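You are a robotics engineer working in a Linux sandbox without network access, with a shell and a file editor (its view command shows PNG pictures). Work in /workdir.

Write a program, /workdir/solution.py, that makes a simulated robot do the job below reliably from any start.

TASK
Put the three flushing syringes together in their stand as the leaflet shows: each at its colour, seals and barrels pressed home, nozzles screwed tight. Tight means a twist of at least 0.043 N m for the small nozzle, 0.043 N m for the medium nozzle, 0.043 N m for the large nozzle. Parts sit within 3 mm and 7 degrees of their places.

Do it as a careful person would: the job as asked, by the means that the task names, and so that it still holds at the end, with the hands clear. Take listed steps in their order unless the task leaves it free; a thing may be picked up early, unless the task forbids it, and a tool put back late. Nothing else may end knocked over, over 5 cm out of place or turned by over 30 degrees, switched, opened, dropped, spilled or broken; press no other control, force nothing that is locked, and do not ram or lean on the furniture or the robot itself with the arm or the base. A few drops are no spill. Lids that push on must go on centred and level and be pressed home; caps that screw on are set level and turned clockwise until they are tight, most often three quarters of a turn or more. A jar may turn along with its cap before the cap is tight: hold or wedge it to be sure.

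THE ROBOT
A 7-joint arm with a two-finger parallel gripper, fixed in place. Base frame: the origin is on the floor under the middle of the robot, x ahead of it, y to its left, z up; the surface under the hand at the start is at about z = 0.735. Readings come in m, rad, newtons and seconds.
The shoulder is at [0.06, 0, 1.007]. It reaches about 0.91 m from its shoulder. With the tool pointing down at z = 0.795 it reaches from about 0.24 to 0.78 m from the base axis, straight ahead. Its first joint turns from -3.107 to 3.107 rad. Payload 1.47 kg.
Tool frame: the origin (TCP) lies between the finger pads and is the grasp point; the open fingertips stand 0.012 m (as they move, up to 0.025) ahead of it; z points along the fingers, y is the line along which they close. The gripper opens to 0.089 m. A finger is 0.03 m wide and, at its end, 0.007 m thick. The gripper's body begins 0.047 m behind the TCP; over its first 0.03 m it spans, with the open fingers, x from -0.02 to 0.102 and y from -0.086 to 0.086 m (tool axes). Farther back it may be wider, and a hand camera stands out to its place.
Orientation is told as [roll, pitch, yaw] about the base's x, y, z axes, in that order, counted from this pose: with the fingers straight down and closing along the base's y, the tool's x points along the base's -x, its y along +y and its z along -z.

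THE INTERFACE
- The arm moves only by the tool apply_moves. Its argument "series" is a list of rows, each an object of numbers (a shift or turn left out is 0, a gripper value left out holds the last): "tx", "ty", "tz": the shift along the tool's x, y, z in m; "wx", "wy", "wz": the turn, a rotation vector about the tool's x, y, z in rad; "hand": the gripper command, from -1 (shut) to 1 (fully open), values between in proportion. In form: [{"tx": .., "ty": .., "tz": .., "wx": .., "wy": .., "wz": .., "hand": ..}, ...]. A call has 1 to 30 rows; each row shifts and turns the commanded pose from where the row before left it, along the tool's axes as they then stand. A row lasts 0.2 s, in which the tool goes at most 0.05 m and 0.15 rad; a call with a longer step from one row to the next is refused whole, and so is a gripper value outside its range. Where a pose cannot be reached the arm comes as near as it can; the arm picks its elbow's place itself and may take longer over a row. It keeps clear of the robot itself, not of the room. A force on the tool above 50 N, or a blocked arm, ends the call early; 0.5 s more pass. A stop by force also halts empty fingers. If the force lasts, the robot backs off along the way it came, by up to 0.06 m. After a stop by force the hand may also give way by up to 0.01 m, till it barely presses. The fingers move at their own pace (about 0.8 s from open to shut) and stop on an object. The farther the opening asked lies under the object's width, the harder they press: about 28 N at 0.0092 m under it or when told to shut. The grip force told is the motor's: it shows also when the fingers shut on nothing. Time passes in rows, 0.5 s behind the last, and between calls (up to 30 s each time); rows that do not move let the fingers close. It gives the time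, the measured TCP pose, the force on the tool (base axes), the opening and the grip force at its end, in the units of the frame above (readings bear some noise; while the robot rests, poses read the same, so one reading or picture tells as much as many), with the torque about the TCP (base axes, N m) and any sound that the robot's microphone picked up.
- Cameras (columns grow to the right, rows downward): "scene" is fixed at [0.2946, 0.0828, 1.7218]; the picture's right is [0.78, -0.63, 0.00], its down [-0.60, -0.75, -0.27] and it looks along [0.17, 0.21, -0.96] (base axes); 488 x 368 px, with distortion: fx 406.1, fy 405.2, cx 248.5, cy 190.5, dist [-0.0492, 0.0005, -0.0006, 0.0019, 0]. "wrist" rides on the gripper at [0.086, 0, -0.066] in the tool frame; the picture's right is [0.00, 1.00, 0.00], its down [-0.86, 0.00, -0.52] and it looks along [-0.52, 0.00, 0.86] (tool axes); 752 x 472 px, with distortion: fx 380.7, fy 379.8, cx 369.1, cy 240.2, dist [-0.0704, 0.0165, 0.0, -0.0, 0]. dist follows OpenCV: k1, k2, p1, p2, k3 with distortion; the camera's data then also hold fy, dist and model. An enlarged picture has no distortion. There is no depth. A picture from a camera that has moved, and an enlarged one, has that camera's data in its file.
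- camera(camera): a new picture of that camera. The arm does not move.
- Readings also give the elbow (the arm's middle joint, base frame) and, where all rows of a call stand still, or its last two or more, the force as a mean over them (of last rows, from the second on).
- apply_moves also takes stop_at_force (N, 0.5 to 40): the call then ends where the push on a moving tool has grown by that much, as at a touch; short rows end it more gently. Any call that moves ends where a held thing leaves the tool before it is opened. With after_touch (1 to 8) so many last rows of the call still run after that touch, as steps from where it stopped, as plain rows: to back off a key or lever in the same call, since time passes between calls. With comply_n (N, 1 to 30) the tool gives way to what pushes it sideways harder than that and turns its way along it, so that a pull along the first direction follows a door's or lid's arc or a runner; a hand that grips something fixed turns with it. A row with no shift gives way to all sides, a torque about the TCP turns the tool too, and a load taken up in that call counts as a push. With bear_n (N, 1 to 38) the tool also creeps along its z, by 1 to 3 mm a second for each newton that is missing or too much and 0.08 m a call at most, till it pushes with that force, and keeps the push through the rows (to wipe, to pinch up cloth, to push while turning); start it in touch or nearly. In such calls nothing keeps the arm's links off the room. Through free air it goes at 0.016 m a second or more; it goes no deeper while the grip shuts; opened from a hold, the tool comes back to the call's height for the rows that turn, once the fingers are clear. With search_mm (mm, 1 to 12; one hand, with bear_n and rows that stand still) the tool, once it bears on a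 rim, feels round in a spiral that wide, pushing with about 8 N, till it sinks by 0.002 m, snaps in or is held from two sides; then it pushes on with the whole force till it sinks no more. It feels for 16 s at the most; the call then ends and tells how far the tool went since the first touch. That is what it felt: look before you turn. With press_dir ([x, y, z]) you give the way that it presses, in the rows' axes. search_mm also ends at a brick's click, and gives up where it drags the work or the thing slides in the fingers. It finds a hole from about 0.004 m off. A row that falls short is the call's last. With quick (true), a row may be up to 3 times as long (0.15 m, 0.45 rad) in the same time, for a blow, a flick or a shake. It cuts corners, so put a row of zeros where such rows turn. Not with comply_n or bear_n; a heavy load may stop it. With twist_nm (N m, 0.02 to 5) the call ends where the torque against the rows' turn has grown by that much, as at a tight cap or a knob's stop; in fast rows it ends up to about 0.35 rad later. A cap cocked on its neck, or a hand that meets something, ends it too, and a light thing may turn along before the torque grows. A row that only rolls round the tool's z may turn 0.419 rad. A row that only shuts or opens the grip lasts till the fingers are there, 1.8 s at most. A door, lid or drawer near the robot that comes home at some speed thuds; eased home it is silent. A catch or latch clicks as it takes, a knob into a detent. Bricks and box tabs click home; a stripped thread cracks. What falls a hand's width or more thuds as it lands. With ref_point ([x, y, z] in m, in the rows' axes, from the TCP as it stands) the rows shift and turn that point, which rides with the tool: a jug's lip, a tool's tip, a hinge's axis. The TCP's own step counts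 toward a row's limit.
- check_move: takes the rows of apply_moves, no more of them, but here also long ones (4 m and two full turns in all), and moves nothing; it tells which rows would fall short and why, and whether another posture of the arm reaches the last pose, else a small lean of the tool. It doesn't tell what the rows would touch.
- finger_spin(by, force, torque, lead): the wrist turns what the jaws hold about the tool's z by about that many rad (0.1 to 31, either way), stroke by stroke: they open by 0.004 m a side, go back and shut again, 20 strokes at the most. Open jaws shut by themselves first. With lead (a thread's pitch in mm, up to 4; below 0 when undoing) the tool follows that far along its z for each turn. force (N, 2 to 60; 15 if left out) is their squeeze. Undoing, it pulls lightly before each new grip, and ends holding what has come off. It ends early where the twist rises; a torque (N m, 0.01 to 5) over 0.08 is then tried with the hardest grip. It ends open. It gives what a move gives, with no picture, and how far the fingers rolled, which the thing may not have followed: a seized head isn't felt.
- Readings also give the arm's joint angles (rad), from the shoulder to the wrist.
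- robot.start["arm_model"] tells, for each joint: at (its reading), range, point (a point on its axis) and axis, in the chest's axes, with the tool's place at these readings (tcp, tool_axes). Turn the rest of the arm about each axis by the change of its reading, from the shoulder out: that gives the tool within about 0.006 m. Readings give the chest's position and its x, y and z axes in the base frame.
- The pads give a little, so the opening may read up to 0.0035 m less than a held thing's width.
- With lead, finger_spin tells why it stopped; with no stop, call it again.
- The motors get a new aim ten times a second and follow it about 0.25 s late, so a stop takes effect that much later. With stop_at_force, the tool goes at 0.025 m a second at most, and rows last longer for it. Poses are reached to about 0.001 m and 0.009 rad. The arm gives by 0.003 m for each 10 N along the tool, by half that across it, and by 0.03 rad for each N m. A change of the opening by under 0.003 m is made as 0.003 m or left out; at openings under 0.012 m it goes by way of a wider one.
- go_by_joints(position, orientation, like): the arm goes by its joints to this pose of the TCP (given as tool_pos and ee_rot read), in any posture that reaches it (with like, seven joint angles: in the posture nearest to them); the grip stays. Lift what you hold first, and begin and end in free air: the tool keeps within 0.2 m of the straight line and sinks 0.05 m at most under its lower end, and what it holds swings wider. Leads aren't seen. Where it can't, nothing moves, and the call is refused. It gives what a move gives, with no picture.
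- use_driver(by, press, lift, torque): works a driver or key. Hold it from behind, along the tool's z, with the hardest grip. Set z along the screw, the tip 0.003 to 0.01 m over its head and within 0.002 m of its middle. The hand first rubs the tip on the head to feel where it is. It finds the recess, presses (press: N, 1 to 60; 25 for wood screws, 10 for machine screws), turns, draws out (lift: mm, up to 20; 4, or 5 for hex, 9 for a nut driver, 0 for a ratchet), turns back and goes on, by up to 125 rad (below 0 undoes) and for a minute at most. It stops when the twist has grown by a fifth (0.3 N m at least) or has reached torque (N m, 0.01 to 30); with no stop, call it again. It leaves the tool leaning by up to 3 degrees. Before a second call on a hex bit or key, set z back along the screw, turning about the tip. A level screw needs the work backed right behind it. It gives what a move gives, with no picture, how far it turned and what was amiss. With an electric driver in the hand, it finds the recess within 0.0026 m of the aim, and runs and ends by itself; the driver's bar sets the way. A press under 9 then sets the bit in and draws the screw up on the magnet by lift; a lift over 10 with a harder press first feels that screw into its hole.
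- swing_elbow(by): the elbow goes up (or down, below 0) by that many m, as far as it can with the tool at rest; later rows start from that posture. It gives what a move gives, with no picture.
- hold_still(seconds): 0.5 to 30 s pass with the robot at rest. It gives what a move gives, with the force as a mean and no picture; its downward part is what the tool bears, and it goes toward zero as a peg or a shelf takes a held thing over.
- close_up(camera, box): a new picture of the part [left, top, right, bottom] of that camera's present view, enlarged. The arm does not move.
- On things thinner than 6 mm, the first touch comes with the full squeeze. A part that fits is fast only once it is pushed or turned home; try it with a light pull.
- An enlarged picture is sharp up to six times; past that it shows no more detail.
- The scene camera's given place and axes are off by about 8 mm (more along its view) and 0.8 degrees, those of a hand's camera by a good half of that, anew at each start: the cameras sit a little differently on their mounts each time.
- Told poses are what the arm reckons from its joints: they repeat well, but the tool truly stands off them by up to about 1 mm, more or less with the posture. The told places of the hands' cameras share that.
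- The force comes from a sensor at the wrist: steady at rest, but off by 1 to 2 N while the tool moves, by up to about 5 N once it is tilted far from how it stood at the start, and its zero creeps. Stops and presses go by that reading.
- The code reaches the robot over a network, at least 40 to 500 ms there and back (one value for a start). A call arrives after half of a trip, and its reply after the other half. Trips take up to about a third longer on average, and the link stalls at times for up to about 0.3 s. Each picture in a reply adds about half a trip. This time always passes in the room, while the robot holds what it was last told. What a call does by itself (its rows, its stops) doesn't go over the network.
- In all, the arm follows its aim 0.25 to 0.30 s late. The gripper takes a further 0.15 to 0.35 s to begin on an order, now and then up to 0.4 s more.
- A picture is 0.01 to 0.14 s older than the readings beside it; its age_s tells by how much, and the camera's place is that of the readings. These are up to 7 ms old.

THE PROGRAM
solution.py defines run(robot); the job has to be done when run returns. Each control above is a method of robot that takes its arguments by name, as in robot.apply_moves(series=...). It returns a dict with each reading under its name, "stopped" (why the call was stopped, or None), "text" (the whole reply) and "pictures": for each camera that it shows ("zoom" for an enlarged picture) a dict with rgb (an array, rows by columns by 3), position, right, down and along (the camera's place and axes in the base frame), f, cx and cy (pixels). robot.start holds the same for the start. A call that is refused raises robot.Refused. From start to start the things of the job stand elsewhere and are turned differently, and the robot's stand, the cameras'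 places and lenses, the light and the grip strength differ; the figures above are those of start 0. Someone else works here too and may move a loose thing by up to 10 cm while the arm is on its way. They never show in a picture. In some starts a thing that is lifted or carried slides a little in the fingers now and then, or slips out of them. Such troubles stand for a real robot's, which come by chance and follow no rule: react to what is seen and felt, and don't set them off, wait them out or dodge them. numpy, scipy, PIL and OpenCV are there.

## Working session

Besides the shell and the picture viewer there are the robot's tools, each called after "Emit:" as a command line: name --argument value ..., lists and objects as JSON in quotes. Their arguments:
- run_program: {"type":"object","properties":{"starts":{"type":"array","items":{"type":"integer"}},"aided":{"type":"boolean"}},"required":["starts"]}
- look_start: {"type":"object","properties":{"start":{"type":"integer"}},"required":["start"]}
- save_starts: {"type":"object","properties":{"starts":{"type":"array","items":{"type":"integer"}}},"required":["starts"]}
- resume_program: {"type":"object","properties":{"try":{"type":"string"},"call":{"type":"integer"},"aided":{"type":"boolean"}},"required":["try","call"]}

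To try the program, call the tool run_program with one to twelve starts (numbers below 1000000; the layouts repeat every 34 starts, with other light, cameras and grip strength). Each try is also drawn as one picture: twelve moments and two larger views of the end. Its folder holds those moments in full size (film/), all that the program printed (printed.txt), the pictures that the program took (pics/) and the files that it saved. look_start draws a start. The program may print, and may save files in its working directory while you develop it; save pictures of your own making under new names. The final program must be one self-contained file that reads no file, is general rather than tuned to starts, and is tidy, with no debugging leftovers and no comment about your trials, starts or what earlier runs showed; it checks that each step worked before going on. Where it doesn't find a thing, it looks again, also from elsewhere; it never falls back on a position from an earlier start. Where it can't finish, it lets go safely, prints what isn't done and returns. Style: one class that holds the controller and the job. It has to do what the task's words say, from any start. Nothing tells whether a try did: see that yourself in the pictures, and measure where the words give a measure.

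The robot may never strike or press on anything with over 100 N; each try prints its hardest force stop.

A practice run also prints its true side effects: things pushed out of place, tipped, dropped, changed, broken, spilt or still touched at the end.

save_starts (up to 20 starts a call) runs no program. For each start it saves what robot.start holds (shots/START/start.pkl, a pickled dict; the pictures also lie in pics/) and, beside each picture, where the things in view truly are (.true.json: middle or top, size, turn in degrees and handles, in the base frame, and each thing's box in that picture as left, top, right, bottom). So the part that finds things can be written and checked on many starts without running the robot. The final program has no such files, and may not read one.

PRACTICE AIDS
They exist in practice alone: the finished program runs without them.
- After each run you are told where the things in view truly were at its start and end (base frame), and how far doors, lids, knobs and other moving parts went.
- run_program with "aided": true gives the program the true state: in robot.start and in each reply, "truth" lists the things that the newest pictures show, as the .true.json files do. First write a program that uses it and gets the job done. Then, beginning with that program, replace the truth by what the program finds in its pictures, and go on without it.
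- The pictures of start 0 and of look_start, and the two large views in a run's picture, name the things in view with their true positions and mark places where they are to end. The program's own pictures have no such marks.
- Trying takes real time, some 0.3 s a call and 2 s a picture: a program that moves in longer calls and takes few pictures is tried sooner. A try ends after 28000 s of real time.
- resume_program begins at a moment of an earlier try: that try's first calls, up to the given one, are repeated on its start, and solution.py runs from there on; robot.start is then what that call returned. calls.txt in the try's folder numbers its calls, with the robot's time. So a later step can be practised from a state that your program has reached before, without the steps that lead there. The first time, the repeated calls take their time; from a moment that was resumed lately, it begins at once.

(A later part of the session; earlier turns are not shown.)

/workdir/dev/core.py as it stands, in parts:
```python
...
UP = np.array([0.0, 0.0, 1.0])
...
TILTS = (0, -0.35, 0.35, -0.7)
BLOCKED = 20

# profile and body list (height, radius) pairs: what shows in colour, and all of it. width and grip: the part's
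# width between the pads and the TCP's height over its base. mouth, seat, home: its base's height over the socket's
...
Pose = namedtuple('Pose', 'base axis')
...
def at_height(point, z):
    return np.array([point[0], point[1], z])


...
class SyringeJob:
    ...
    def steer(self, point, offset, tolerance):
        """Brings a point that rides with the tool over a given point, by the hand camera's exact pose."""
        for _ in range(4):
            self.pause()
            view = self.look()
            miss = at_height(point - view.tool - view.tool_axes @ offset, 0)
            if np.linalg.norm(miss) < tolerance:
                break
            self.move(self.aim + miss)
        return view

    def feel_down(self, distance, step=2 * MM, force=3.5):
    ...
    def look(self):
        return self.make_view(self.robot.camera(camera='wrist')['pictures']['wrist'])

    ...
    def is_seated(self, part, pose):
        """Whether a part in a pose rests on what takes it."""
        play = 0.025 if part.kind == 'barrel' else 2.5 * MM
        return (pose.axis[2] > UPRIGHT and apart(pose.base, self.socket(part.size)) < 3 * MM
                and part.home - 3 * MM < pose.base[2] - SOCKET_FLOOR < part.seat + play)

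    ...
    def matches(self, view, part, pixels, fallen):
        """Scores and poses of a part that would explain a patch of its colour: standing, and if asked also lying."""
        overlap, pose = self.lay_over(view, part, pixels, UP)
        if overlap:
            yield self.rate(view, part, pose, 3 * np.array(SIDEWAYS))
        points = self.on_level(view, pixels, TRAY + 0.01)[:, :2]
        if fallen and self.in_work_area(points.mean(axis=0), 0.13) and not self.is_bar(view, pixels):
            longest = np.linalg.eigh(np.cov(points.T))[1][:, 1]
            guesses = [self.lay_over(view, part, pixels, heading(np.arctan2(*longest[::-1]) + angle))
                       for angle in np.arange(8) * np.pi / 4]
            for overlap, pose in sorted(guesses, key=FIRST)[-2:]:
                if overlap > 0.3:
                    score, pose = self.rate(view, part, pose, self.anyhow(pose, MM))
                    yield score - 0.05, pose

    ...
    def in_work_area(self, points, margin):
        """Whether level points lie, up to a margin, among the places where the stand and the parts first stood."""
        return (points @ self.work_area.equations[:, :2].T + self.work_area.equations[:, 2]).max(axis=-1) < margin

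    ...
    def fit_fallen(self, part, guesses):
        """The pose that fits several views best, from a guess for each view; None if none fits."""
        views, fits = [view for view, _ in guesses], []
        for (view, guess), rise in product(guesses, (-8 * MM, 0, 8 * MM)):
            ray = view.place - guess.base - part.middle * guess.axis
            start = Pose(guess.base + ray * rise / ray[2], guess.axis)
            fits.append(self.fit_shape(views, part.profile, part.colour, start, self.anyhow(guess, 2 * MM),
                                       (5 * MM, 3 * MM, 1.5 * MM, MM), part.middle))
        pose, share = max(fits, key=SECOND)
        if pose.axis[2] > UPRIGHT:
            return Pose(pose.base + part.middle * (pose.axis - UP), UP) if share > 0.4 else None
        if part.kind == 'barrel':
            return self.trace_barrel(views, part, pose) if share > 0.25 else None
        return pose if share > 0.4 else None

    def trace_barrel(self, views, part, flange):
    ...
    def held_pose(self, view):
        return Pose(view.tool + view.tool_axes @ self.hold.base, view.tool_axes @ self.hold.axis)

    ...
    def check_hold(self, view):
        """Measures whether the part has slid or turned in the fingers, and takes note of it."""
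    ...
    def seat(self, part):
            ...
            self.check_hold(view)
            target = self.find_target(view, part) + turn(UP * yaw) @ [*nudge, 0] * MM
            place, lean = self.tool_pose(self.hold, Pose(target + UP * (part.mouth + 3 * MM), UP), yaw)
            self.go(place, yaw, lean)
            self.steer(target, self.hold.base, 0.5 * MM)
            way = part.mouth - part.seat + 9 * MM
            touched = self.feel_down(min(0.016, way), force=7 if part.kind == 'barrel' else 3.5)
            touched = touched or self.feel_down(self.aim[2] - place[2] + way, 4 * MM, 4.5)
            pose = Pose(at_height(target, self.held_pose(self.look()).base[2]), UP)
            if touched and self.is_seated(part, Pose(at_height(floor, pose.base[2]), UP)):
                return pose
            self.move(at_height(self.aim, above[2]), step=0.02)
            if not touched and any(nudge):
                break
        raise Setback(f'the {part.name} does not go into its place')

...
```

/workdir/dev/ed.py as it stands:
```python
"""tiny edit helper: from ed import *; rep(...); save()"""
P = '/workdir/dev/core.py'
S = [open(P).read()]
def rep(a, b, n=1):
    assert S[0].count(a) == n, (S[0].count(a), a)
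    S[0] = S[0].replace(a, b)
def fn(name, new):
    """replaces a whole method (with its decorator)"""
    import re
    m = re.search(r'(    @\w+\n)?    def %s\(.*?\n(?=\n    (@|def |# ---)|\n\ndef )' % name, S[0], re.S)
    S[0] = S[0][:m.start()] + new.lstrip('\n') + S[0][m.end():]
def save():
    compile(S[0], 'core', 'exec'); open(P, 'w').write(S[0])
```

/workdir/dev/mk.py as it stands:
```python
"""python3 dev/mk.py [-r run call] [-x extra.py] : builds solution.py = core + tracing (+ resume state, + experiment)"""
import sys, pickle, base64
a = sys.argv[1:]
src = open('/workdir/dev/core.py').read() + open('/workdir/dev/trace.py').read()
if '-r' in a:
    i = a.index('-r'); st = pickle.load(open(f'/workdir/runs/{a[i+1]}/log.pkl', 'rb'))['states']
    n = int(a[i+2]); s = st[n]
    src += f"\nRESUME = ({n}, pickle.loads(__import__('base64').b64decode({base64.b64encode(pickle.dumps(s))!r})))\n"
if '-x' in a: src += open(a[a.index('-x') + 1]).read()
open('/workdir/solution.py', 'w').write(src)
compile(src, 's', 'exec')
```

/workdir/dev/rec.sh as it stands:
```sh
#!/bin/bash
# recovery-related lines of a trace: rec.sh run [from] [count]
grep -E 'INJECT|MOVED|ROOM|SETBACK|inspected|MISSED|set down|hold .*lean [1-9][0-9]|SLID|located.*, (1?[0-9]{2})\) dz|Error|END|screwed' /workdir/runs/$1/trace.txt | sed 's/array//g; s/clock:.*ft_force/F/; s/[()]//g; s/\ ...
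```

View /workdir/runs/030_start69/film.png

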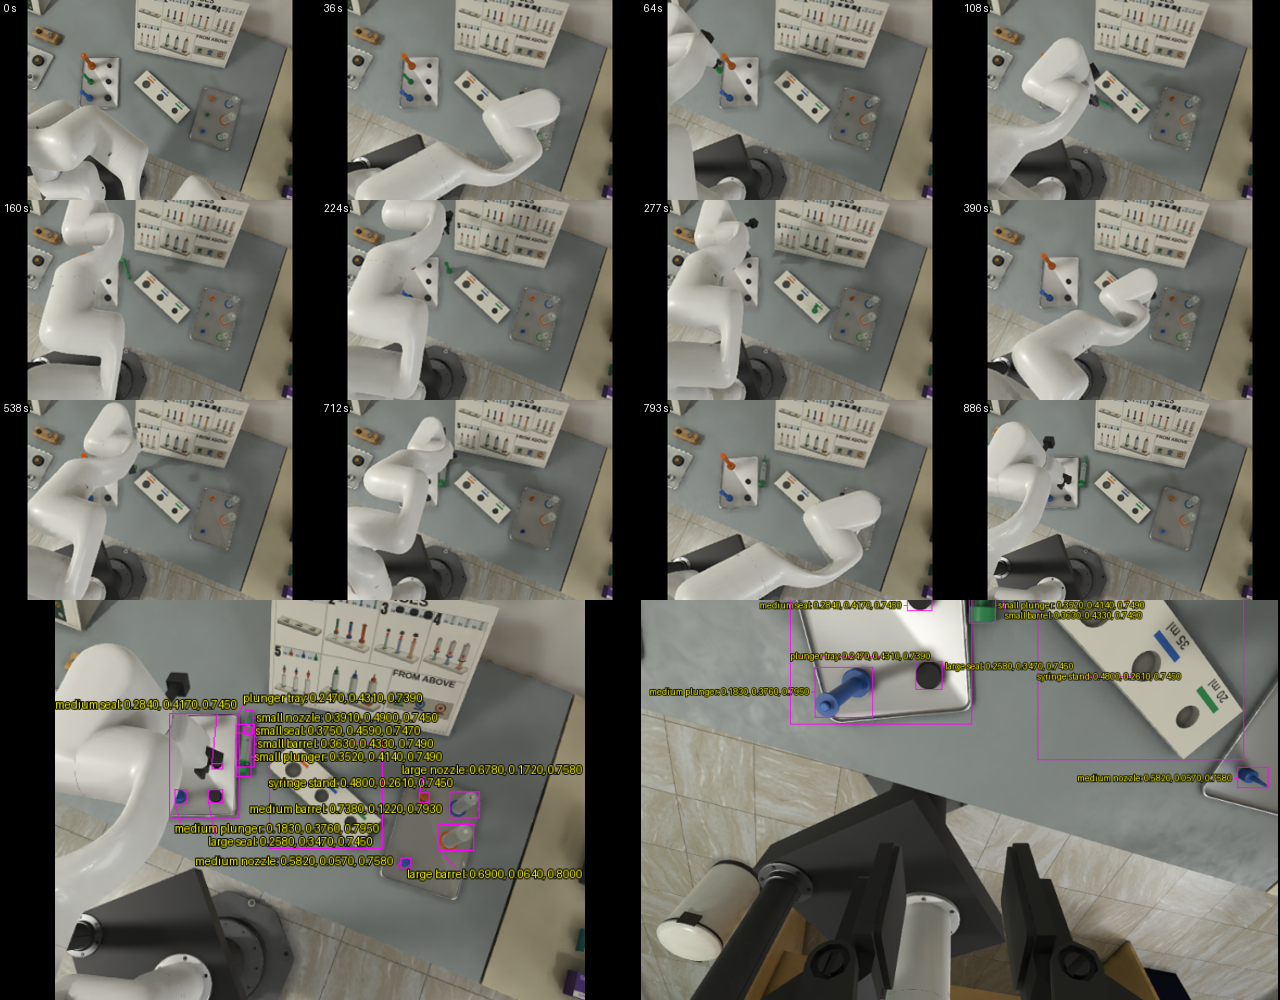

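```bash
cd /workdir; grep -n -A28 'locate small nozzle$\|locate small nozzle \[' runs/030_start69/trace.txt | sed 's/array//g' | cut -c1-210 | head -50; echo; grep -n -B3 -A12 'hold \[40.79' runs/030_start51/trace.txt | sed 's/array//g' | cut -c1-220
```

```text
93:== #295 t490 locate small nozzle [ 0.45  0.1  -0.06  2.09  0.01  0.96 -0.94]
94-  located (([632.16, 113.18, 758.94]), 0) dz 1.1 (([630., 114., 758.]), 0, -40.0, '')
95-      #306 t506 {'stop_at_force': 4} 9 [629.8 112.5 768.3] [0.001, -0.004, -0.502] F [-1.1, -0.3, 1.0] Tz 0.0 gap 0.036  
96-  hold [ 0.49 -0.   28.75] [-0.01 -0.   -1.  ] gap 0.0161 rel yaw -0.70 lean 0 
97-== #311 t510 seat small nozzle [ 0.13  0.6   0.08  1.76 -0.07  0.78 -2.4 ]
98-  in hand  gap 0.0161 truth-belief (([ 2.32, -0.17,  0.42]), 0, '')
99-  target (([507.6 , 181.36, 743.  ]), ([-0.58,  0.02,  0.  ])) (([506., 182., 793.]), 0, 26.0, '')
100-INJECTED drop None None
101-SETBACK the arm was stopped: injected 320 clock: 521.0 tool_pos: [0.5059, 0.1813, 0.8951] ee_rot: [0.0, -0.01, -0.115] ft_force: [-0.9, 0.3, 0.9] mean force: [-0.77, 0.02, 0.94] ft_t None injected
102-== #320 t521 free hand [ 0.16  0.12  0.24  2.12 -0.04  0.9  -2.61]
103-  set down tilt 0 at [404.04 412.33 767.55] rel yaw -5.70 cpu 1.0
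104-      #325 t534  3 [410.3 424.7 872.2] [-0.014, -0.044, 1.456] F [-1.8, -0.6, 4.6] Tz -0.02 gap 0.0161  stopped in row 3: the force on the tool passed its limit at 79 N (the readi
105-SETBACK while freeing the arm was stopped: stopped in row 3: the force on the tool passed its limit at 79 N (the readings are from after the stop); the commanded pose is now the measured one
106-== #325 t534 free hand [ 0.81  0.34  0.07  1.9  -0.02  0.86  2.57]
107-      #326 t535  2 [410.6 424.9 872.2] [-0.013, -0.044, 1.456] F [-1.4, -0.4, 4.5] Tz -0.01 gap 0.0161  
108-  set down tilt 0 at [404.04 412.33 767.55] rel yaw -5.70 cpu 1.0
109-      #329 t540  3 [408.5 433.  869. ] [-0.007, -0.043, 1.464] F [-1.7, -0.5, 4.3] Tz -0.03 gap 0.0161  stopped in row 3: the force on the tool passed its limit at 59 N (the readi
110-SETBACK while freeing the arm was stopped: stopped in row 3: the force on the tool passed its limit at 59 N (the readings are from after the stop); the commanded pose is now the measured one
111-== #329 t540 free hand [ 0.81  0.36  0.08  1.87 -0.01  0.87  2.58]
112-      #330 t541  2 [408.7 433.2 869. ] [-0.007, -0.043, 1.464] F [-1.4, -0.3, 4.8] Tz -0.03 gap 0.0161  
113-  set down tilt 0 at [404.04 412.33 767.55] rel yaw -5.70 cpu 1.0
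114-      #333 t546  3 [404.8 443.6 870.2] [-0.028, -0.075, 1.475] F [2.2, -0.2, -1.5] Tz -0.07 gap 0.0 thud stopped in row 3: the force on the tool passed its limit at 60 N (the readi
115-SETBACK while freeing the small nozzle slipped out of the fingers
116-== #333 t546 free hand [ 0.83  0.35  0.09  1.89 -0.02  0.82  2.59]
117-== #340 t562 survey [ 0.59 -0.34 -0.03  2.14 -0.01  1.34 -2.63]
118-   small nozzle [(0.8, (([394.73, 492.41, 742.42]), 98))] (([391., 492., 745.]), 93, 63.0, '')
119-   medium seal [(1.08, (([288.97, 415.6 , 745.25]), 0)), (0.77, (([367.11,  20.88, 745.25]), 0)), (0.66, (([ 23.98, 803.05, 745.25]), 0)), (0.64, (([261.37, 348.37, 745.25]), 0))] (([286., 416., 745.]), 0, 
120-== #346 t573 locate small nozzle (fallen) [ 0.84  0.01  0.32  1.93 -0.01  1.2  -2.63]
121-  inspected (([394.73, 492.41, 742.42]), 98) -> (([392.96, 491.48, 745.39]), 96) (([391., 492., 745.]), 93, 63.0, '')

30-  located (([365.  , 438.43, 748.34]), 93) dz 12.5 (([363., 438., 748.]), 93, -26.0, '')
31-== #87 t158 turn medium plunger [ 1.03  0.3  -0.02  1.56  0.01  1.28 -0.9 ]
32-      #90 t173 {'stop_at_force': 4} 26 [350.5 403.6 765.4] [0.002, 0.956, -1.932] F [0.6, -0.1, -0.4] Tz 0.08 gap 0.0275  
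33:  hold [40.79  0.   83.51] [-0.62 -0.   -0.79] gap 0.0145 rel yaw -2.88 lean 55 [ 1.15  0.32 -0.26  2.46  2.62  0.64 -2.83]
34-  set down tilt 38 at [512.46 256.06 829.66] rel yaw -0.52 cpu 0.9
35-      #95 t178  5 [349.8 404.1 933.1] [0.002, 0.957, -1.929] F [0.5, 0.0, 0.0] Tz 0.08 gap 0.0  stopped in row 4: the held thing left the tool; the commanded pose is now t
36-SETBACK the medium plunger slipped out of the fingers 95 clock: 178.2 tool_pos: [0.3498, 0.4041, 0.9331] ee_rot: [0.002, 0.957, -1.929] ft_force: [0.5, 0.0, 0.0] ft_torque: [-0.01, 0.04, 0.08] fing None stopped in row
37-== #95 t178 free hand [ 1.17 -0.11 -0.2   2.45  2.23  0.23 -2.4 ]
38-== #101 t191 survey [ 0.88 -0.34 -0.1   2.14 -0.04  1.34 -2.61]
39-   small barrel [(0.93, (([579.97,  17.17, 787.45]), 0)), (0.72, (([163.86, 626.16, 741.31]), 106))] (([577.,  17., 788.]), 0, -41.0, '')
40-   medium plunger [(0.98, (([386.43, 391.19, 746.84]), 94))] (([383., 390., 748.]), 93, 132.0, '')
41-== #107 t205 locate medium plunger (fallen) [ 1.1   0.02  0.26  1.93 -0.01  1.2  -2.63]
42-  inspected (([386.43, 391.19, 746.84]), 94) -> (([384.71, 390.26, 748.27]), 93) (([383., 390., 748.]), 93, 132.0, '')
43-  located (([384.71, 390.26, 748.27]), 93) dz 12.4 (([383., 390., 748.]), 93, 132.0, '')
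44-== #115 t222 turn medium plunger [ 0.99  0.21 -0.07  1.69  0.02  1.25 -0.91]
45-      #118 t234 {'stop_at_force': 4} 26 [380.6 384.1 772.3] [0.003, -0.002, -2.033] F [0.2, -0.2, 0.3] Tz 0.0 gap 0.0273  stopped in row 26: the force on the tool changed by as much as was asked; t
```

```bash
cd /workdir; sed -n '/^== #10[0-9]/,/^== #14[0-9]/p' runs/030_start51/trace.txt | sed 's/array//g' | cut -c1-220 | head -30; dev/rec.sh 030_start49 14 30 190
```

```text
== #101 t191 survey [ 0.88 -0.34 -0.1   2.14 -0.04  1.34 -2.61]
   small barrel [(0.93, (([579.97,  17.17, 787.45]), 0)), (0.72, (([163.86, 626.16, 741.31]), 106))] (([577.,  17., 788.]), 0, -41.0, '')
   medium plunger [(0.98, (([386.43, 391.19, 746.84]), 94))] (([383., 390., 748.]), 93, 132.0, '')
== #107 t205 locate medium plunger (fallen) [ 1.1   0.02  0.26  1.93 -0.01  1.2  -2.63]
  inspected (([386.43, 391.19, 746.84]), 94) -> (([384.71, 390.26, 748.27]), 93) (([383., 390., 748.]), 93, 132.0, '')
  located (([384.71, 390.26, 748.27]), 93) dz 12.4 (([383., 390., 748.]), 93, 132.0, '')
== #115 t222 turn medium plunger [ 0.99  0.21 -0.07  1.69  0.02  1.25 -0.91]
      #118 t234 {'stop_at_force': 4} 26 [380.6 384.1 772.3] [0.003, -0.002, -2.033] F [0.2, -0.2, 0.3] Tz 0.0 gap 0.0273  stopped in row 26: the force on the tool changed by as much as was asked; t
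SETBACK the hand did not get to the medium plunger 120 clock: 234.9 tool_pos: [0.38, 0.3837, 0.7741] ee_rot: [0.002, -0.002, -2.032] ft_force: [0.3, 0.2, -0.3] ft_torque: [-0.05, 0.05, 0.01] fing None None
== #120 t235 free hand [ 0.99  0.41 -0.12  2.12  0.07  0.62 -0.29]
== #127 t250 survey [ 0.86 -0.34 -0.09  2.14 -0.04  1.34 -2.61]
   small seal [(1.06, (([313.03, 595.47, 745.25]), 0)), (0.68, (([  75.6 , -105.  ,  745.25]), 0))] (([311., 593., 745.]), 0, -52.0, '')
   small barrel [(0.93, (([579.77,  16.92, 787.45]), 0)), (0.72, (([212.  , 650.11, 746.52]), 99))] (([577.,  17., 788.]), 0, -41.0, '')
   medium plunger [(1.0, (([386.05, 391.5 , 747.34]), 93))] (([383., 390., 748.]), 93, 132.0, '')
== #133 t263 locate medium plunger (fallen) [ 1.09  0.01  0.27  1.93  0.    1.2  -2.64]
  inspected (([386.05, 391.5 , 747.34]), 93) -> (([384.75, 390.31, 747.96]), 93) (([383., 390., 748.]), 93, 132.0, '')
  located (([384.75, 390.31, 747.96]), 93) dz 12.1 (([383., 390., 748.]), 93, 132.0, '')
== #141 t282 turn medium plunger [ 0.99  0.2  -0.07  1.7   0.02  1.24 -0.91]
 set down tilt 27 at [561.23 143. 761.31] rel yaw -5.68 cpu 0.8
 was set down [572, 158, 741.], 0, -6.0, ''
 inspected [573.79, 156.72, 745.25], 0 -> [572.92, 156.77, 742.07], 0 [572, 158, 741.], 0, -6.0, ''
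INJECTED drop thud thud, thud
SETBACK the large barrel slipped out of the fingers 280 F: [-0.1, -0.1, -0.8] mean force: [0.04, -0.07, -0.8 thud, thud injected
SETBACK the large barrel is nowhere to be seen 320 F: [-0.1, 0.0, -1.0] ft_torque: [-0.01, -0.01, -0.01] f None None
 inspected [-42.62, 792.43, 799.6 ], 0 -> [-100.12, 812.74, 761.29], 85 [404, 86, 19.], 93, 152.0, ''
 located [-100.12, 812.74, 761.29], 85 dz 17.0 [404, 86, 19.], 93, 152.0, ''
SETBACK the fingers did not close on the large barrel 352 F: [0.6, -3.2, 4.5] mean force: [1.05, -6.66, 5.2] ft_to None None
 inspected [-100.12, 812.74, 761.29], 85 -> [-100.72, 810.75, 767.92], 85 [404, 86, 19.], 93, 152.0, ''
 located [-100.72, 810.75, 767.92], 85 dz 23.7 [404, 86, 19.], 93, 152.0, ''
SETBACK the fingers did not close on the large barrel 379 F: [-0.1, 0.1, -0.6] mean force: [-0.17, -0.01, -0.71 None None
 inspected [-100.72, 810.75, 767.92], 85 -> [ 0.84, 758.62, 755.84], 105 [404, 86, 19.], 93, 152.0, ''
 located [ 0.84, 758.62, 755.84], 105 dz 32.3 [404, 86, 19.], 93, 152.0, ''
SETBACK the hand did not get to the large barrel 405 F: [0.2, 0.0, -0.7] ft_torque: [-0.01, 0.03, 0.01] fi None None
 inspected [ 0.84, 758.62, 755.84], 105 -> [-102.57, 813.55, 770.69], 93 [404, 86, 19.], 93, 152.0, ''
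 located [-102.57, 813.55, 770.69], 93 dz 34.9 [404, 86, 19.], 93, 152.0, ''
SETBACK the fingers did not close on the large barrel 432 F: [0.1, -0.1, -0.8] mean force: [0.0, -0.13, -0.69] None None
 inspected [-102.57, 813.55, 770.69], 93 -> [-101.74, 808.05, 766.95], 85 [404, 86, 19.], 93, 152.0, ''
 located [-101.74, 808.05, 766.95], 85 dz 22.7 [404, 86, 19.], 93, 152.0, ''
SETBACK the fingers did not close on the large barrel 459 F: [-0.2, -0.1, -0.5] mean force: [-0.15, -0.03, -0.4 None None
 inspected [-101.74, 808.05, 766.95], 85 -> [ 7.35, 762.19, 734.3 ], 105 [404, 86, 19.], 93, 152.0, ''
 located [ 7.35, 762.19, 734.3 ], 105 dz 10.8 [404, 86, 19.], 93, 152.0, ''
SETBACK the hand did not get to the large barrel 485 F: [-0.4, -0.6, -0.7] ft_torque: [0.08, -0.04, -0.01 None None
 inspected [ 7.35, 762.19, 734.3 ], 105 -> [ 10.76, 788.06, 738.38], 101 [404, 86, 19.], 93, 152.0, ''
 located [ 10.76, 788.06, 738.38], 101 dz 10.9 [404, 86, 19.], 93, 152.0, ''
 MAKE ROOM False 23.2
SETBACK the fingers did not close on the large barrel 512 F: [-0.2, 0.3, -0.6] mean force: [-0.18, 0.28, -0.59 None None
 inspected [ 10.76, 788.06, 738.38], 101 -> [ 9.41, 782.13, 751.37], 89 [404, 86, 19.], 93, 152.0, ''
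 located [ 9.41, 782.13, 751.37], 89 dz 11.4 [404, 86, 19.], 93, 152.0, ''
```

```bash
cd /workdir/dev && python3 - <<'E'
from ed import *
rep("""            pose = Pose(at_height(target, self.held_pose(self.look()).base[2]), UP)
            if touched and self.is_seated(part, Pose(at_height(floor, pose.base[2]), UP)):
                return pose
""", """            view = self.look()
            if touched and not self.is_seated(part, Pose(at_height(floor, self.held_pose(view).base[2]), UP)):
                self.check_hold(view)
            height = self.held_pose(view).base[2]
            if touched and self.is_seated(part, Pose(at_height(floor, height), UP)):
                return Pose(at_height(target, height), UP)
""")
rep("""            return Pose(pose.base + part.middle * (pose.axis - UP), UP) if share > 0.4 else None
        if part.kind == 'barrel':
""", """            return Pose(pose.base + part.middle * (pose.axis - UP), UP) if share > 0.4 else None
        if not self.in_work_area((pose.base + part.middle * pose.axis)[:2], STRAY):
            return None
        if part.kind == 'barrel':
""")
rep("self.in_work_area(points.mean(axis=0), 0.13)", "self.in_work_area(points.mean(axis=0), STRAY)")
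rep("BLOCKED = 20\n", "BLOCKED = 20\nSTRAY = 0.13\n")
save()
E
cd .. && python3 dev/mk.py
```

```text
(no output)
```

Emit:
run_program --starts '[70,71,72,73,74,75,76,77,78,79,80,81]' --aided true

```text
start 70: the program ran to its end; ended at 938 s after 669 calls; force stops 0; side effects: none; picture: runs/031_start70/film.png
truly, at the start (base frame, m): syringe stand middle [0.493, 0.375, 0.745], turned -170.0 degrees; small plunger middle [0.31, 0.578, 0.789], turned -47.0 degrees; medium plunger middle [0.256, 0.527, 0.795], turned -47.0 degrees; large plunger middle [0.365, 0.63, 0.801], turned -47.0 degrees; small seal middle [0.42, 0.572, 0.745], turned -47.0 degrees; small barrel middle [0.65, 0.164, 0.788], turned -50.0 degrees; small nozzle middle [0.659, 0.272, 0.758], turned -50.0 degrees; medium seal middle [0.365, 0.52, 0.745], turned -47.0 degrees; medium barrel middle [0.766, 0.259, 0.793], turned -50.0 degrees; medium nozzle middle [0.601, 0.224, 0.758], turned -50.0 degrees; large seal middle [0.31, 0.469, 0.745], turned -47.0 degrees; large barrel middle [0.708, 0.212, 0.8], turned -50.0 degrees; large nozzle middle [0.716, 0.32, 0.758], turned -50.0 degrees
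truly, at the end (base frame, m): syringe stand middle [0.493, 0.375, 0.745], turned -170.0 degrees; medium plunger middle [0.495, 0.367, 0.799], turned -79.0 degrees; large plunger middle [0.41, 0.351, 0.805], turned -69.0 degrees; small seal middle [0.578, 0.382, 0.844], turned -71.0 degrees; small barrel middle [0.578, 0.382, 0.815], turned -32.0 degrees; small nozzle middle [0.578, 0.382, 0.873], turned -107.0 degrees; medium barrel middle [0.495, 0.367, 0.82], turned -33.0 degrees; medium nozzle middle [0.495, 0.367, 0.885], turned -17.0 degrees; large seal middle [0.41, 0.351, 0.868], turned -68.0 degrees; large barrel middle [0.41, 0.351, 0.827], turned -26.0 degrees; large nozzle middle [0.41, 0.351, 0.898], turned -11.0 degrees; plunger tray middle [0.338, 0.549, 0.739], turned -47.0 degrees
All three syringes are put together.

start 71: the program ran to its end; ended at 873 s after 718 calls; force stops 0; side effects: none; picture: runs/031_start71/film.png
truly, at the start (base frame, m): syringe stand middle [0.436, 0.372, 0.745], turned -104.0 degrees; small plunger middle [0.232, 0.544, 0.789], turned -52.0 degrees; medium plunger middle [0.173, 0.498, 0.795], turned -52.0 degrees; large plunger middle [0.291, 0.59, 0.801], turned -52.0 degrees; small seal middle [0.341, 0.527, 0.745], turned -52.0 degrees; small barrel middle [0.597, 0.095, 0.788], turned -38.0 degrees; small nozzle middle [0.581, 0.203, 0.758], turned -38.0 degrees; medium seal middle [0.282, 0.481, 0.745], turned -52.0 degrees; medium barrel middle [0.689, 0.214, 0.793], turned -38.0 degrees; medium nozzle middle [0.535, 0.143, 0.758], turned -38.0 degrees; large seal middle [0.222, 0.435, 0.745], turned -52.0 degrees; large barrel middle [0.643, 0.155, 0.8], turned -38.0 degrees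; large nozzle middle [0.627, 0.262, 0.758], turned -38.0 degrees; barrel tray middle [0.613, 0.178, 0.739], turned -38.0 degrees; plunger tray middle [0.257, 0.513, 0.739], turned -52.0 degrees
truly, at the end (base frame, m): syringe stand middle [0.436, 0.372, 0.745], turned -104.0 degrees; small plunger middle [0.464, 0.452, 0.793], turned -90.0 degrees; medium plunger middle [0.443, 0.369, 0.799], turned -92.0 degrees; small barrel middle [0.464, 0.452, 0.815], turned -14.0 degrees; small nozzle middle [0.464, 0.452, 0.874], turned -21.0 degrees; medium seal middle [0.443, 0.369, 0.855], turned -80.0 degrees; medium barrel middle [0.443, 0.369, 0.82], turned -22.0 degrees; medium nozzle middle [0.443, 0.369, 0.885], turned -15.0 degrees; large seal middle [0.422, 0.287, 0.868], turned -76.0 degrees; large barrel middle [0.422, 0.287, 0.827], turned -11.0 degrees; large nozzle middle [0.422, 0.287, 0.898], turned -14.0 degrees; barrel tray middle [0.613, 0.178, 0.739], turned -38.0 degrees; plunger tray middle [0.257, 0.513, 0.739], turned -52.0 degrees
All three syringes are put together.

start 72: the program ran to its end; ended at 685 s after 636 calls; force stops 0; side effects: none; picture: runs/031_start72/film.png
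truly, at the start (base frame, m): syringe stand middle [0.449, 0.391, 0.745], turned 47.0 degrees; small plunger middle [0.284, 0.563, 0.789], turned -56.0 degrees; medium plunger middle [0.222, 0.521, 0.795], turned -56.0 degrees; large plunger middle [0.346, 0.605, 0.801], turned -56.0 degrees; small seal middle [0.391, 0.539, 0.745], turned -56.0 degrees; small barrel middle [0.57, 0.115, 0.788], turned -62.0 degrees; small nozzle middle [0.6, 0.219, 0.758], turned -62.0 degrees; medium seal middle [0.329, 0.497, 0.745], turned -56.0 degrees; medium barrel middle [0.703, 0.185, 0.793], turned -62.0 degrees; medium nozzle middle [0.534, 0.184, 0.758], turned -62.0 degrees; large seal middle [0.267, 0.455, 0.745], turned -56.0 degrees; large barrel middle [0.637, 0.15, 0.8], turned -62.0 degrees; large nozzle middle [0.667, 0.254, 0.758], turned -62.0 degrees; barrel tray middle [0.619, 0.184, 0.739], turned -62.0 degrees
truly, at the end (base frame, m): syringe stand middle [0.449, 0.391, 0.745], turned 47.0 degrees; medium plunger middle [0.442, 0.396, 0.799], turned -78.0 degrees; large plunger middle [0.501, 0.458, 0.805], turned -75.0 degrees; small seal middle [0.384, 0.334, 0.844], turned -78.0 degrees; small barrel middle [0.384, 0.334, 0.815], turned -37.0 degrees; small nozzle middle [0.384, 0.334, 0.874], turned -43.0 degrees; medium seal middle [0.442, 0.396, 0.855], turned -67.0 degrees; medium barrel middle [0.442, 0.396, 0.82], turned -34.0 degrees; medium nozzle middle [0.442, 0.396, 0.885], turned -36.0 degrees; large seal middle [0.501, 0.458, 0.868], turned -77.0 degrees; large barrel middle [0.501, 0.458, 0.827], turned -30.0 degrees; large nozzle middle [0.501, 0.458, 0.898], turned -37.0 degrees; plunger tray middle [0.306, 0.53, 0.739], turned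 -56.0 degrees; barrel tray middle [0.619, 0.184, 0.739], turned -62.0 degrees
All three syringes are put together.

start 73: the program ran to its end; ended at 827 s after 667 calls; force stops 0; side effects: none; picture: runs/031_start73/film.png
truly, at the start (base frame, m): syringe stand middle [0.545, 0.378, 0.745], turned -107.0 degrees; small plunger middle [0.332, 0.544, 0.789], turned -41.0 degrees; medium plunger middle [0.282, 0.488, 0.795], turned -41.0 degrees; large plunger middle [0.381, 0.6, 0.801], turned -41.0 degrees; small seal middle [0.441, 0.547, 0.745], turned -41.0 degrees; small barrel middle [0.694, 0.081, 0.788], turned -30.0 degrees; small nozzle middle [0.664, 0.185, 0.758], turned -30.0 degrees; medium seal middle [0.392, 0.491, 0.745], turned -41.0 degrees; medium barrel middle [0.769, 0.211, 0.793], turned -30.0 degrees; medium nozzle middle [0.627, 0.119, 0.758], turned -30.0 degrees; large seal middle [0.342, 0.435, 0.745], turned -41.0 degrees; large barrel middle [0.732, 0.146, 0.8], turned -30.0 degrees; large nozzle middle [0.701, 0.25, 0.758], turned -30.0 degrees; barrel tray middle [0.699, 0.165, 0.739], turned -30.0 degrees
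truly, at the end (base frame, m): syringe stand middle [0.545, 0.378, 0.745], turned -107.0 degrees; small plunger middle [0.577, 0.458, 0.793], turned -66.0 degrees; medium plunger middle [0.552, 0.376, 0.799], turned -78.0 degrees; small barrel middle [0.577, 0.458, 0.815], turned 3.0 degrees; small nozzle middle [0.577, 0.458, 0.874], turned -5.0 degrees; medium seal middle [0.552, 0.376, 0.855], turned -68.0 degrees; medium barrel middle [0.552, 0.376, 0.82], turned -18.0 degrees; medium nozzle middle [0.552, 0.376, 0.885], turned -12.0 degrees; large seal middle [0.527, 0.294, 0.868], turned -70.0 degrees; large barrel middle [0.527, 0.294, 0.827], turned -12.0 degrees; large nozzle middle [0.527, 0.294, 0.898], turned -21.0 degrees; plunger tray middle [0.362, 0.518, 0.739], turned -41.0 degrees; barrel tray middle [0.699, 0.165, 0.739], turned -30.0 degrees
All three syringes are put together.

start 74: the program ran to its end; ended at 730 s after 689 calls; force stops 0; side effects: none; picture: runs/031_start74/film.png
truly, at the start (base frame, m): syringe stand middle [0.549, 0.399, 0.745], turned 108.0 degrees; small plunger middle [0.308, 0.573, 0.789], turned -49.0 degrees; medium plunger middle [0.251, 0.524, 0.795], turned -49.0 degrees; large plunger middle [0.364, 0.622, 0.801], turned -49.0 degrees; small seal middle [0.417, 0.561, 0.745], turned -49.0 degrees; small barrel middle [0.706, 0.052, 0.788], turned -33.0 degrees; small nozzle middle [0.681, 0.157, 0.758], turned -33.0 degrees; medium seal middle [0.36, 0.512, 0.745], turned -49.0 degrees; medium barrel middle [0.787, 0.179, 0.793], turned -33.0 degrees; medium nozzle middle [0.64, 0.094, 0.758], turned -33.0 degrees; large seal middle [0.303, 0.463, 0.745], turned -49.0 degrees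; large barrel middle [0.746, 0.115, 0.8], turned -33.0 degrees; large nozzle middle [0.721, 0.221, 0.758], turned -33.0 degrees; plunger tray middle [0.334, 0.543, 0.739], turned -49.0 degrees
truly, at the end (base frame, m): syringe stand middle [0.549, 0.399, 0.745], turned 108.0 degrees; large plunger middle [0.514, 0.477, 0.805], turned -68.0 degrees; small barrel middle [0.567, 0.316, 0.815], turned -13.0 degrees; small nozzle middle [0.567, 0.316, 0.873], turned -24.0 degrees; medium seal middle [0.54, 0.397, 0.855], turned -74.0 degrees; medium barrel middle [0.54, 0.397, 0.82], turned -13.0 degrees; medium nozzle middle [0.54, 0.397, 0.885], turned -7.0 degrees; large seal middle [0.514, 0.477, 0.868], turned -67.0 degrees; large barrel middle [0.514, 0.477, 0.827], turned 2.0 degrees; large nozzle middle [0.514, 0.477, 0.898], turned -5.0 degrees; plunger tray middle [0.334, 0.543, 0.739], turned -49.0 degrees
All three syringes are put together.

start 75: the program ran to its end; ended at 791 s after 740 calls; force stops 0; side effects: none; picture: runs/031_start75/film.png
truly, at the start (base frame, m): syringe stand middle [0.421, 0.274, 0.745], turned 142.0 degrees; small plunger middle [0.212, 0.498, 0.789], turned -52.0 degrees; medium plunger middle [0.153, 0.452, 0.795], turned -52.0 degrees; large plunger middle [0.271, 0.545, 0.801], turned -52.0 degrees; small seal middle [0.321, 0.482, 0.745], turned -52.0 degrees; small barrel middle [0.662, 0.037, 0.788], turned -46.0 degrees; small nozzle middle [0.661, 0.145, 0.758], turned -46.0 degrees; medium seal middle [0.262, 0.435, 0.745], turned -52.0 degrees; medium barrel middle [0.769, 0.141, 0.793], turned -46.0 degrees; medium nozzle middle [0.607, 0.093, 0.758], turned -46.0 degrees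; large seal middle [0.203, 0.389, 0.745], turned -52.0 degrees; large barrel middle [0.715, 0.089, 0.8], turned -46.0 degrees; large nozzle middle [0.715, 0.197, 0.758], turned -46.0 degrees; barrel tray middle [0.689, 0.116, 0.739], turned -46.0 degrees
truly, at the end (base frame, m): syringe stand middle [0.421, 0.274, 0.745], turned 142.0 degrees; small plunger middle [0.481, 0.215, 0.793], turned -100.0 degrees; medium plunger middle [0.415, 0.267, 0.799], turned -96.0 degrees; large plunger middle [0.348, 0.32, 0.805], turned -72.0 degrees; small barrel middle [0.481, 0.215, 0.815], turned -27.0 degrees; medium seal middle [0.415, 0.267, 0.855], turned -81.0 degrees; medium barrel middle [0.415, 0.267, 0.82], turned -20.0 degrees; medium nozzle middle [0.415, 0.267, 0.885], turned -18.0 degrees; large seal middle [0.348, 0.32, 0.868], turned -85.0 degrees; large barrel middle [0.348, 0.32, 0.827], turned -5.0 degrees; large nozzle middle [0.348, 0.32, 0.898], turned -15.0 degrees; plunger tray middle [0.237, 0.467, 0.739], turned -52.0 degrees
Setback: the fingers did not close on the large seal.
All three syringes are put together.

start 76: the program ran to its end; ended at 722 s after 687 calls; force stops 0; side effects: none; picture: runs/031_start76/film.png
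truly, at the start (base frame, m): syringe stand middle [0.472, 0.433, 0.745], turned 134.0 degrees; small plunger middle [0.184, 0.561, 0.789], turned -38.0 degrees; medium plunger middle [0.138, 0.502, 0.795], turned -38.0 degrees; large plunger middle [0.231, 0.62, 0.801], turned -38.0 degrees; small seal middle [0.293, 0.57, 0.745], turned -38.0 degrees; small barrel middle [0.558, 0.096, 0.788], turned -62.0 degrees; small nozzle middle [0.588, 0.2, 0.758], turned -62.0 degrees; medium seal middle [0.247, 0.511, 0.745], turned -38.0 degrees; medium barrel middle [0.691, 0.167, 0.793], turned -62.0 degrees; medium nozzle middle [0.522, 0.165, 0.758], turned -62.0 degrees; large seal middle [0.2, 0.453, 0.745], turned -38.0 degrees; large barrel middle [0.625, 0.131, 0.8], turned -62.0 degrees; large nozzle middle [0.654, 0.236, 0.758], turned -62.0 degrees; barrel tray middle [0.607, 0.165, 0.739], turned -62.0 degrees; leaflet middle [0.667, 0.527, 0.868], turned -51.0 degrees
truly, at the end (base frame, m): syringe stand middle [0.472, 0.433, 0.745], turned 134.0 degrees; small plunger middle [0.525, 0.367, 0.793], turned -89.0 degrees; medium plunger middle [0.465, 0.427, 0.799], turned -80.0 degrees; small barrel middle [0.525, 0.367, 0.815], turned -46.0 degrees; small nozzle middle [0.525, 0.367, 0.874], turned -51.0 degrees; medium seal middle [0.465, 0.427, 0.855], turned -67.0 degrees; medium barrel middle [0.465, 0.427, 0.82], turned -35.0 degrees; medium nozzle middle [0.465, 0.427, 0.885], turned -40.0 degrees; large seal middle [0.407, 0.487, 0.868], turned -58.0 degrees; large barrel middle [0.407, 0.487, 0.827], turned -22.0 degrees; large nozzle middle [0.407, 0.487, 0.898], turned -30.0 degrees; plunger tray middle [0.215, 0.536, 0.739], turned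 -38.0 degrees
All three syringes are put together.

start 77: the program ran to its end; ended at 827 s after 709 calls; force stops 0; side effects: none; picture: runs/031_start77/film.png
truly, at the start (base frame, m): syringe stand middle [0.517, 0.295, 0.745], turned -80.0 degrees; small plunger middle [0.23, 0.509, 0.789], turned -49.0 degrees; medium plunger middle [0.174, 0.459, 0.795], turned -49.0 degrees; large plunger middle [0.287, 0.558, 0.801], turned -49.0 degrees; small seal middle [0.34, 0.497, 0.745], turned -49.0 degrees; small barrel middle [0.602, -0.009, 0.788], turned -69.0 degrees; small nozzle middle [0.644, 0.091, 0.758], turned -69.0 degrees; medium seal middle [0.283, 0.448, 0.745], turned -49.0 degrees; medium barrel middle [0.742, 0.044, 0.793], turned -69.0 degrees; medium nozzle middle [0.574, 0.064, 0.758], turned -69.0 degrees; large seal middle [0.226, 0.399, 0.745], turned -49.0 degrees; large barrel middle [0.672, 0.018, 0.8], turned -69.0 degrees; large nozzle middle [0.714, 0.117, 0.758], turned -69.0 degrees; plunger tray middle [0.257, 0.478, 0.739], turned -49.0 degrees; needle cup middle [0.004, 0.601, 0.752], turned -45.0 degrees; hand wheel middle [0.052, 0.67, 0.748], turned -45.0 degrees
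truly, at the end (base frame, m): syringe stand middle [0.517, 0.295, 0.745], turned -80.0 degrees; small plunger middle [0.51, 0.38, 0.793], turned -98.0 degrees; medium plunger middle [0.524, 0.296, 0.799], turned -94.0 degrees; large plunger middle [0.538, 0.213, 0.805], turned -92.0 degrees; small barrel middle [0.51, 0.38, 0.815], turned -47.0 degrees; small nozzle middle [0.51, 0.38, 0.873], turned -45.0 degrees; medium barrel middle [0.524, 0.296, 0.82], turned -47.0 degrees; medium nozzle middle [0.524, 0.296, 0.885], turned -50.0 degrees; large seal middle [0.538, 0.213, 0.868], turned -93.0 degrees; large barrel middle [0.538, 0.213, 0.827], turned -48.0 degrees; large nozzle middle [0.538, 0.213, 0.898], turned -57.0 degrees; barrel tray middle [0.658, 0.053, 0.739], turned -69.0 degrees
All three syringes are put together.

start 78: the program ran to its end; ended at 868 s after 736 calls; force stops 0; side effects: none; picture: runs/031_start78/film.png
truly, at the start (base frame, m): syringe stand middle [0.549, 0.348, 0.745], turned 163.0 degrees; small plunger middle [0.349, 0.57, 0.789], turned -41.0 degrees; medium plunger middle [0.3, 0.513, 0.795], turned -41.0 degrees; large plunger middle [0.398, 0.627, 0.801], turned -41.0 degrees; small seal middle [0.459, 0.574, 0.745], turned -41.0 degrees; small barrel middle [0.679, 0.066, 0.788], turned -41.0 degrees; small nozzle middle [0.669, 0.174, 0.758], turned -41.0 degrees; medium seal middle [0.41, 0.518, 0.745], turned -41.0 degrees; medium barrel middle [0.778, 0.179, 0.793], turned -41.0 degrees; medium nozzle middle [0.62, 0.117, 0.758], turned -41.0 degrees; large seal middle [0.361, 0.461, 0.745], turned -41.0 degrees; large barrel middle [0.728, 0.123, 0.8], turned -41.0 degrees;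 large nozzle middle [0.719, 0.23, 0.758], turned -41.0 degrees; plunger tray middle [0.38, 0.544, 0.739], turned -41.0 degrees; barrel tray middle [0.7, 0.148, 0.739], turned -41.0 degrees
truly, at the end (base frame, m): syringe stand middle [0.549, 0.348, 0.745], turned 163.0 degrees; small plunger middle [0.628, 0.316, 0.793], turned -76.0 degrees; medium plunger middle [0.546, 0.34, 0.799], turned -71.0 degrees; small seal middle [0.628, 0.316, 0.844], turned -75.0 degrees; small barrel middle [0.628, 0.316, 0.815], turned -23.0 degrees; small nozzle middle [0.628, 0.316, 0.873], turned -27.0 degrees; medium seal middle [0.546, 0.34, 0.855], turned -60.0 degrees; medium barrel middle [0.546, 0.34, 0.82], turned -19.0 degrees; medium nozzle middle [0.546, 0.34, 0.885], turned -14.0 degrees; large seal middle [0.465, 0.365, 0.868], turned -64.0 degrees; large barrel middle [0.465, 0.365, 0.827], turned -16.0 degrees; large nozzle middle [0.465, 0.365, 0.898], turned -84.0 degrees; plunger tray middle [0.38, 0.544, 0.739], turned -41.0 degrees
All three syringes are put together.

start 79: the program ran to its end; ended at 711 s after 684 calls; force stops 0; side effects: none; picture: runs/031_start79/film.png
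truly, at the start (base frame, m): syringe stand middle [0.345, 0.34, 0.745], turned 108.0 degrees; small plunger middle [0.169, 0.614, 0.789], turned -28.0 degrees; medium plunger middle [0.133, 0.548, 0.795], turned -28.0 degrees; large plunger middle [0.204, 0.68, 0.801], turned -28.0 degrees; small seal middle [0.275, 0.642, 0.745], turned -28.0 degrees; small barrel middle [0.573, 0.141, 0.788], turned -41.0 degrees; small nozzle middle [0.563, 0.249, 0.758], turned -41.0 degrees; medium seal middle [0.239, 0.576, 0.745], turned -28.0 degrees; medium barrel middle [0.671, 0.254, 0.793], turned -41.0 degrees; medium nozzle middle [0.514, 0.192, 0.758], turned -41.0 degrees; large seal middle [0.204, 0.51, 0.745], turned -28.0 degrees; large barrel middle [0.622, 0.198, 0.8], turned -41.0 degrees; large nozzle middle [0.612, 0.305, 0.758], turned -41.0 degrees; barrel tray middle [0.593, 0.222, 0.739], turned -41.0 degrees
truly, at the end (base frame, m): syringe stand middle [0.345, 0.34, 0.745], turned 108.0 degrees; small plunger middle [0.362, 0.256, 0.793], turned -73.0 degrees; medium plunger middle [0.337, 0.336, 0.799], turned -60.0 degrees; large plunger middle [0.311, 0.417, 0.805], turned -43.0 degrees; small seal middle [0.362, 0.256, 0.844], turned -65.0 degrees; small barrel middle [0.362, 0.256, 0.815], turned -22.0 degrees; small nozzle middle [0.362, 0.256, 0.873], turned -31.0 degrees; medium seal middle [0.337, 0.336, 0.855], turned -46.0 degrees; medium barrel middle [0.337, 0.336, 0.82], turned -9.0 degrees; medium nozzle middle [0.337, 0.336, 0.885], turned -9.0 degrees; large seal middle [0.311, 0.417, 0.868], turned -39.0 degrees; large barrel middle [0.311, 0.417, 0.827], turned 3.0 degrees; large nozzle middle [0.311, 0.417, 0.898], turned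 6.0 degrees; plunger tray middle [0.204, 0.595, 0.739], turned -28.0 degrees
All three syringes are put together.

start 80: the program ran to its end; ended at 804 s after 706 calls; force stops 0; side effects: none; picture: runs/031_start80/film.png
truly, at the start (base frame, m): syringe stand middle [0.502, 0.292, 0.745], turned 164.0 degrees; small plunger middle [0.282, 0.562, 0.789], turned -22.0 degrees; medium plunger middle [0.254, 0.493, 0.795], turned -22.0 degrees; large plunger middle [0.311, 0.631, 0.801], turned -22.0 degrees; small seal middle [0.385, 0.601, 0.745], turned -22.0 degrees; small barrel middle [0.696, 0.064, 0.788], turned -45.0 degrees; small nozzle middle [0.694, 0.172, 0.758], turned -45.0 degrees; medium seal middle [0.356, 0.532, 0.745], turned -22.0 degrees; medium barrel middle [0.802, 0.17, 0.793], turned -45.0 degrees; medium nozzle middle [0.641, 0.119, 0.758], turned -45.0 degrees; large seal middle [0.328, 0.462, 0.745], turned -22.0 degrees; large barrel middle [0.749, 0.117, 0.8], turned -45.0 degrees; large nozzle middle [0.746, 0.225, 0.758], turned -45.0 degrees; plunger tray middle [0.319, 0.547, 0.739], turned -22.0 degrees
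truly, at the end (base frame, m): syringe stand middle [0.502, 0.292, 0.745], turned 164.0 degrees; small plunger middle [0.582, 0.262, 0.793], turned -69.0 degrees; medium plunger middle [0.499, 0.284, 0.799], turned -65.0 degrees; large plunger middle [0.417, 0.307, 0.805], turned -51.0 degrees; small seal middle [0.582, 0.262, 0.844], turned -64.0 degrees; small barrel middle [0.582, 0.262, 0.815], turned -31.0 degrees; small nozzle middle [0.582, 0.262, 0.873], turned -12.0 degrees; medium seal middle [0.499, 0.284, 0.855], turned -60.0 degrees; medium barrel middle [0.499, 0.284, 0.82], turned -33.0 degrees; medium nozzle middle [0.499, 0.284, 0.885], turned -25.0 degrees; large seal middle [0.417, 0.307, 0.868], turned -43.0 degrees; large barrel middle [0.417, 0.307, 0.827], turned -15.0 degrees; large nozzle middle [0.417, 0.307, 0.898], turned -23.0 degrees; plunger tray middle [0.319, 0.547, 0.739], turned -22.0 degrees
All three syringes are put together.

start 81: the program ran to its end; ended at 699 s after 711 calls; force stops 0; side effects: none; picture: runs/031_start81/film.png
truly, at the start (base frame, m): syringe stand middle [0.413, 0.287, 0.745], turned 34.0 degrees; small plunger middle [0.241, 0.463, 0.789], turned -44.0 degrees; medium plunger middle [0.189, 0.409, 0.795], turned -44.0 degrees; large plunger middle [0.293, 0.517, 0.801], turned -44.0 degrees; small seal middle [0.35, 0.461, 0.745], turned -44.0 degrees; small barrel middle [0.544, 0.091, 0.788], turned -55.0 degrees; small nozzle middle [0.56, 0.198, 0.758], turned -55.0 degrees; medium seal middle [0.298, 0.408, 0.745], turned -44.0 degrees; medium barrel middle [0.667, 0.177, 0.793], turned -55.0 degrees; medium nozzle middle [0.499, 0.155, 0.758], turned -55.0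 degrees; large seal middle [0.246, 0.354, 0.745], turned -44.0 degrees; large barrel middle [0.605, 0.134, 0.8], turned -55.0 degrees; large nozzle middle [0.622, 0.241, 0.758], turned -55.0 degrees; plunger tray middle [0.27, 0.435, 0.739], turned -44.0 degrees; leaflet middle [0.597, 0.605, 0.868], turned -64.0 degrees; barrel tray middle [0.583, 0.165, 0.739], turned -55.0 degrees
truly, at the end (base frame, m): syringe stand middle [0.413, 0.287, 0.745], turned 34.0 degrees; small plunger middle [0.337, 0.247, 0.793], turned -81.0 degrees; medium plunger middle [0.408, 0.294, 0.799], turned -77.0 degrees; large plunger middle [0.479, 0.341, 0.805], turned -73.0 degrees; small seal middle [0.337, 0.247, 0.844], turned -70.0 degrees; small barrel middle [0.337, 0.247, 0.815], turned -34.0 degrees; small nozzle middle [0.337, 0.247, 0.874], turned -43.0 degrees; medium seal middle [0.408, 0.294, 0.855], turned -70.0 degrees; medium barrel middle [0.408, 0.294, 0.82], turned -29.0 degrees; medium nozzle middle [0.408, 0.294, 0.885], turned -36.0 degrees; large seal middle [0.479, 0.341, 0.868], turned -70.0 degrees; large barrel middle [0.479, 0.341, 0.827], turned -28.0 degrees; large nozzle middle [0.479, 0.341, 0.898], turned -39.0 degrees; plunger tray middle [0.27, 0.435, 0.739], turned -44.0 degrees; barrel tray middle [0.583, 0.165, 0.739], turned -55.0 degrees
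All three syringes are put together.
```

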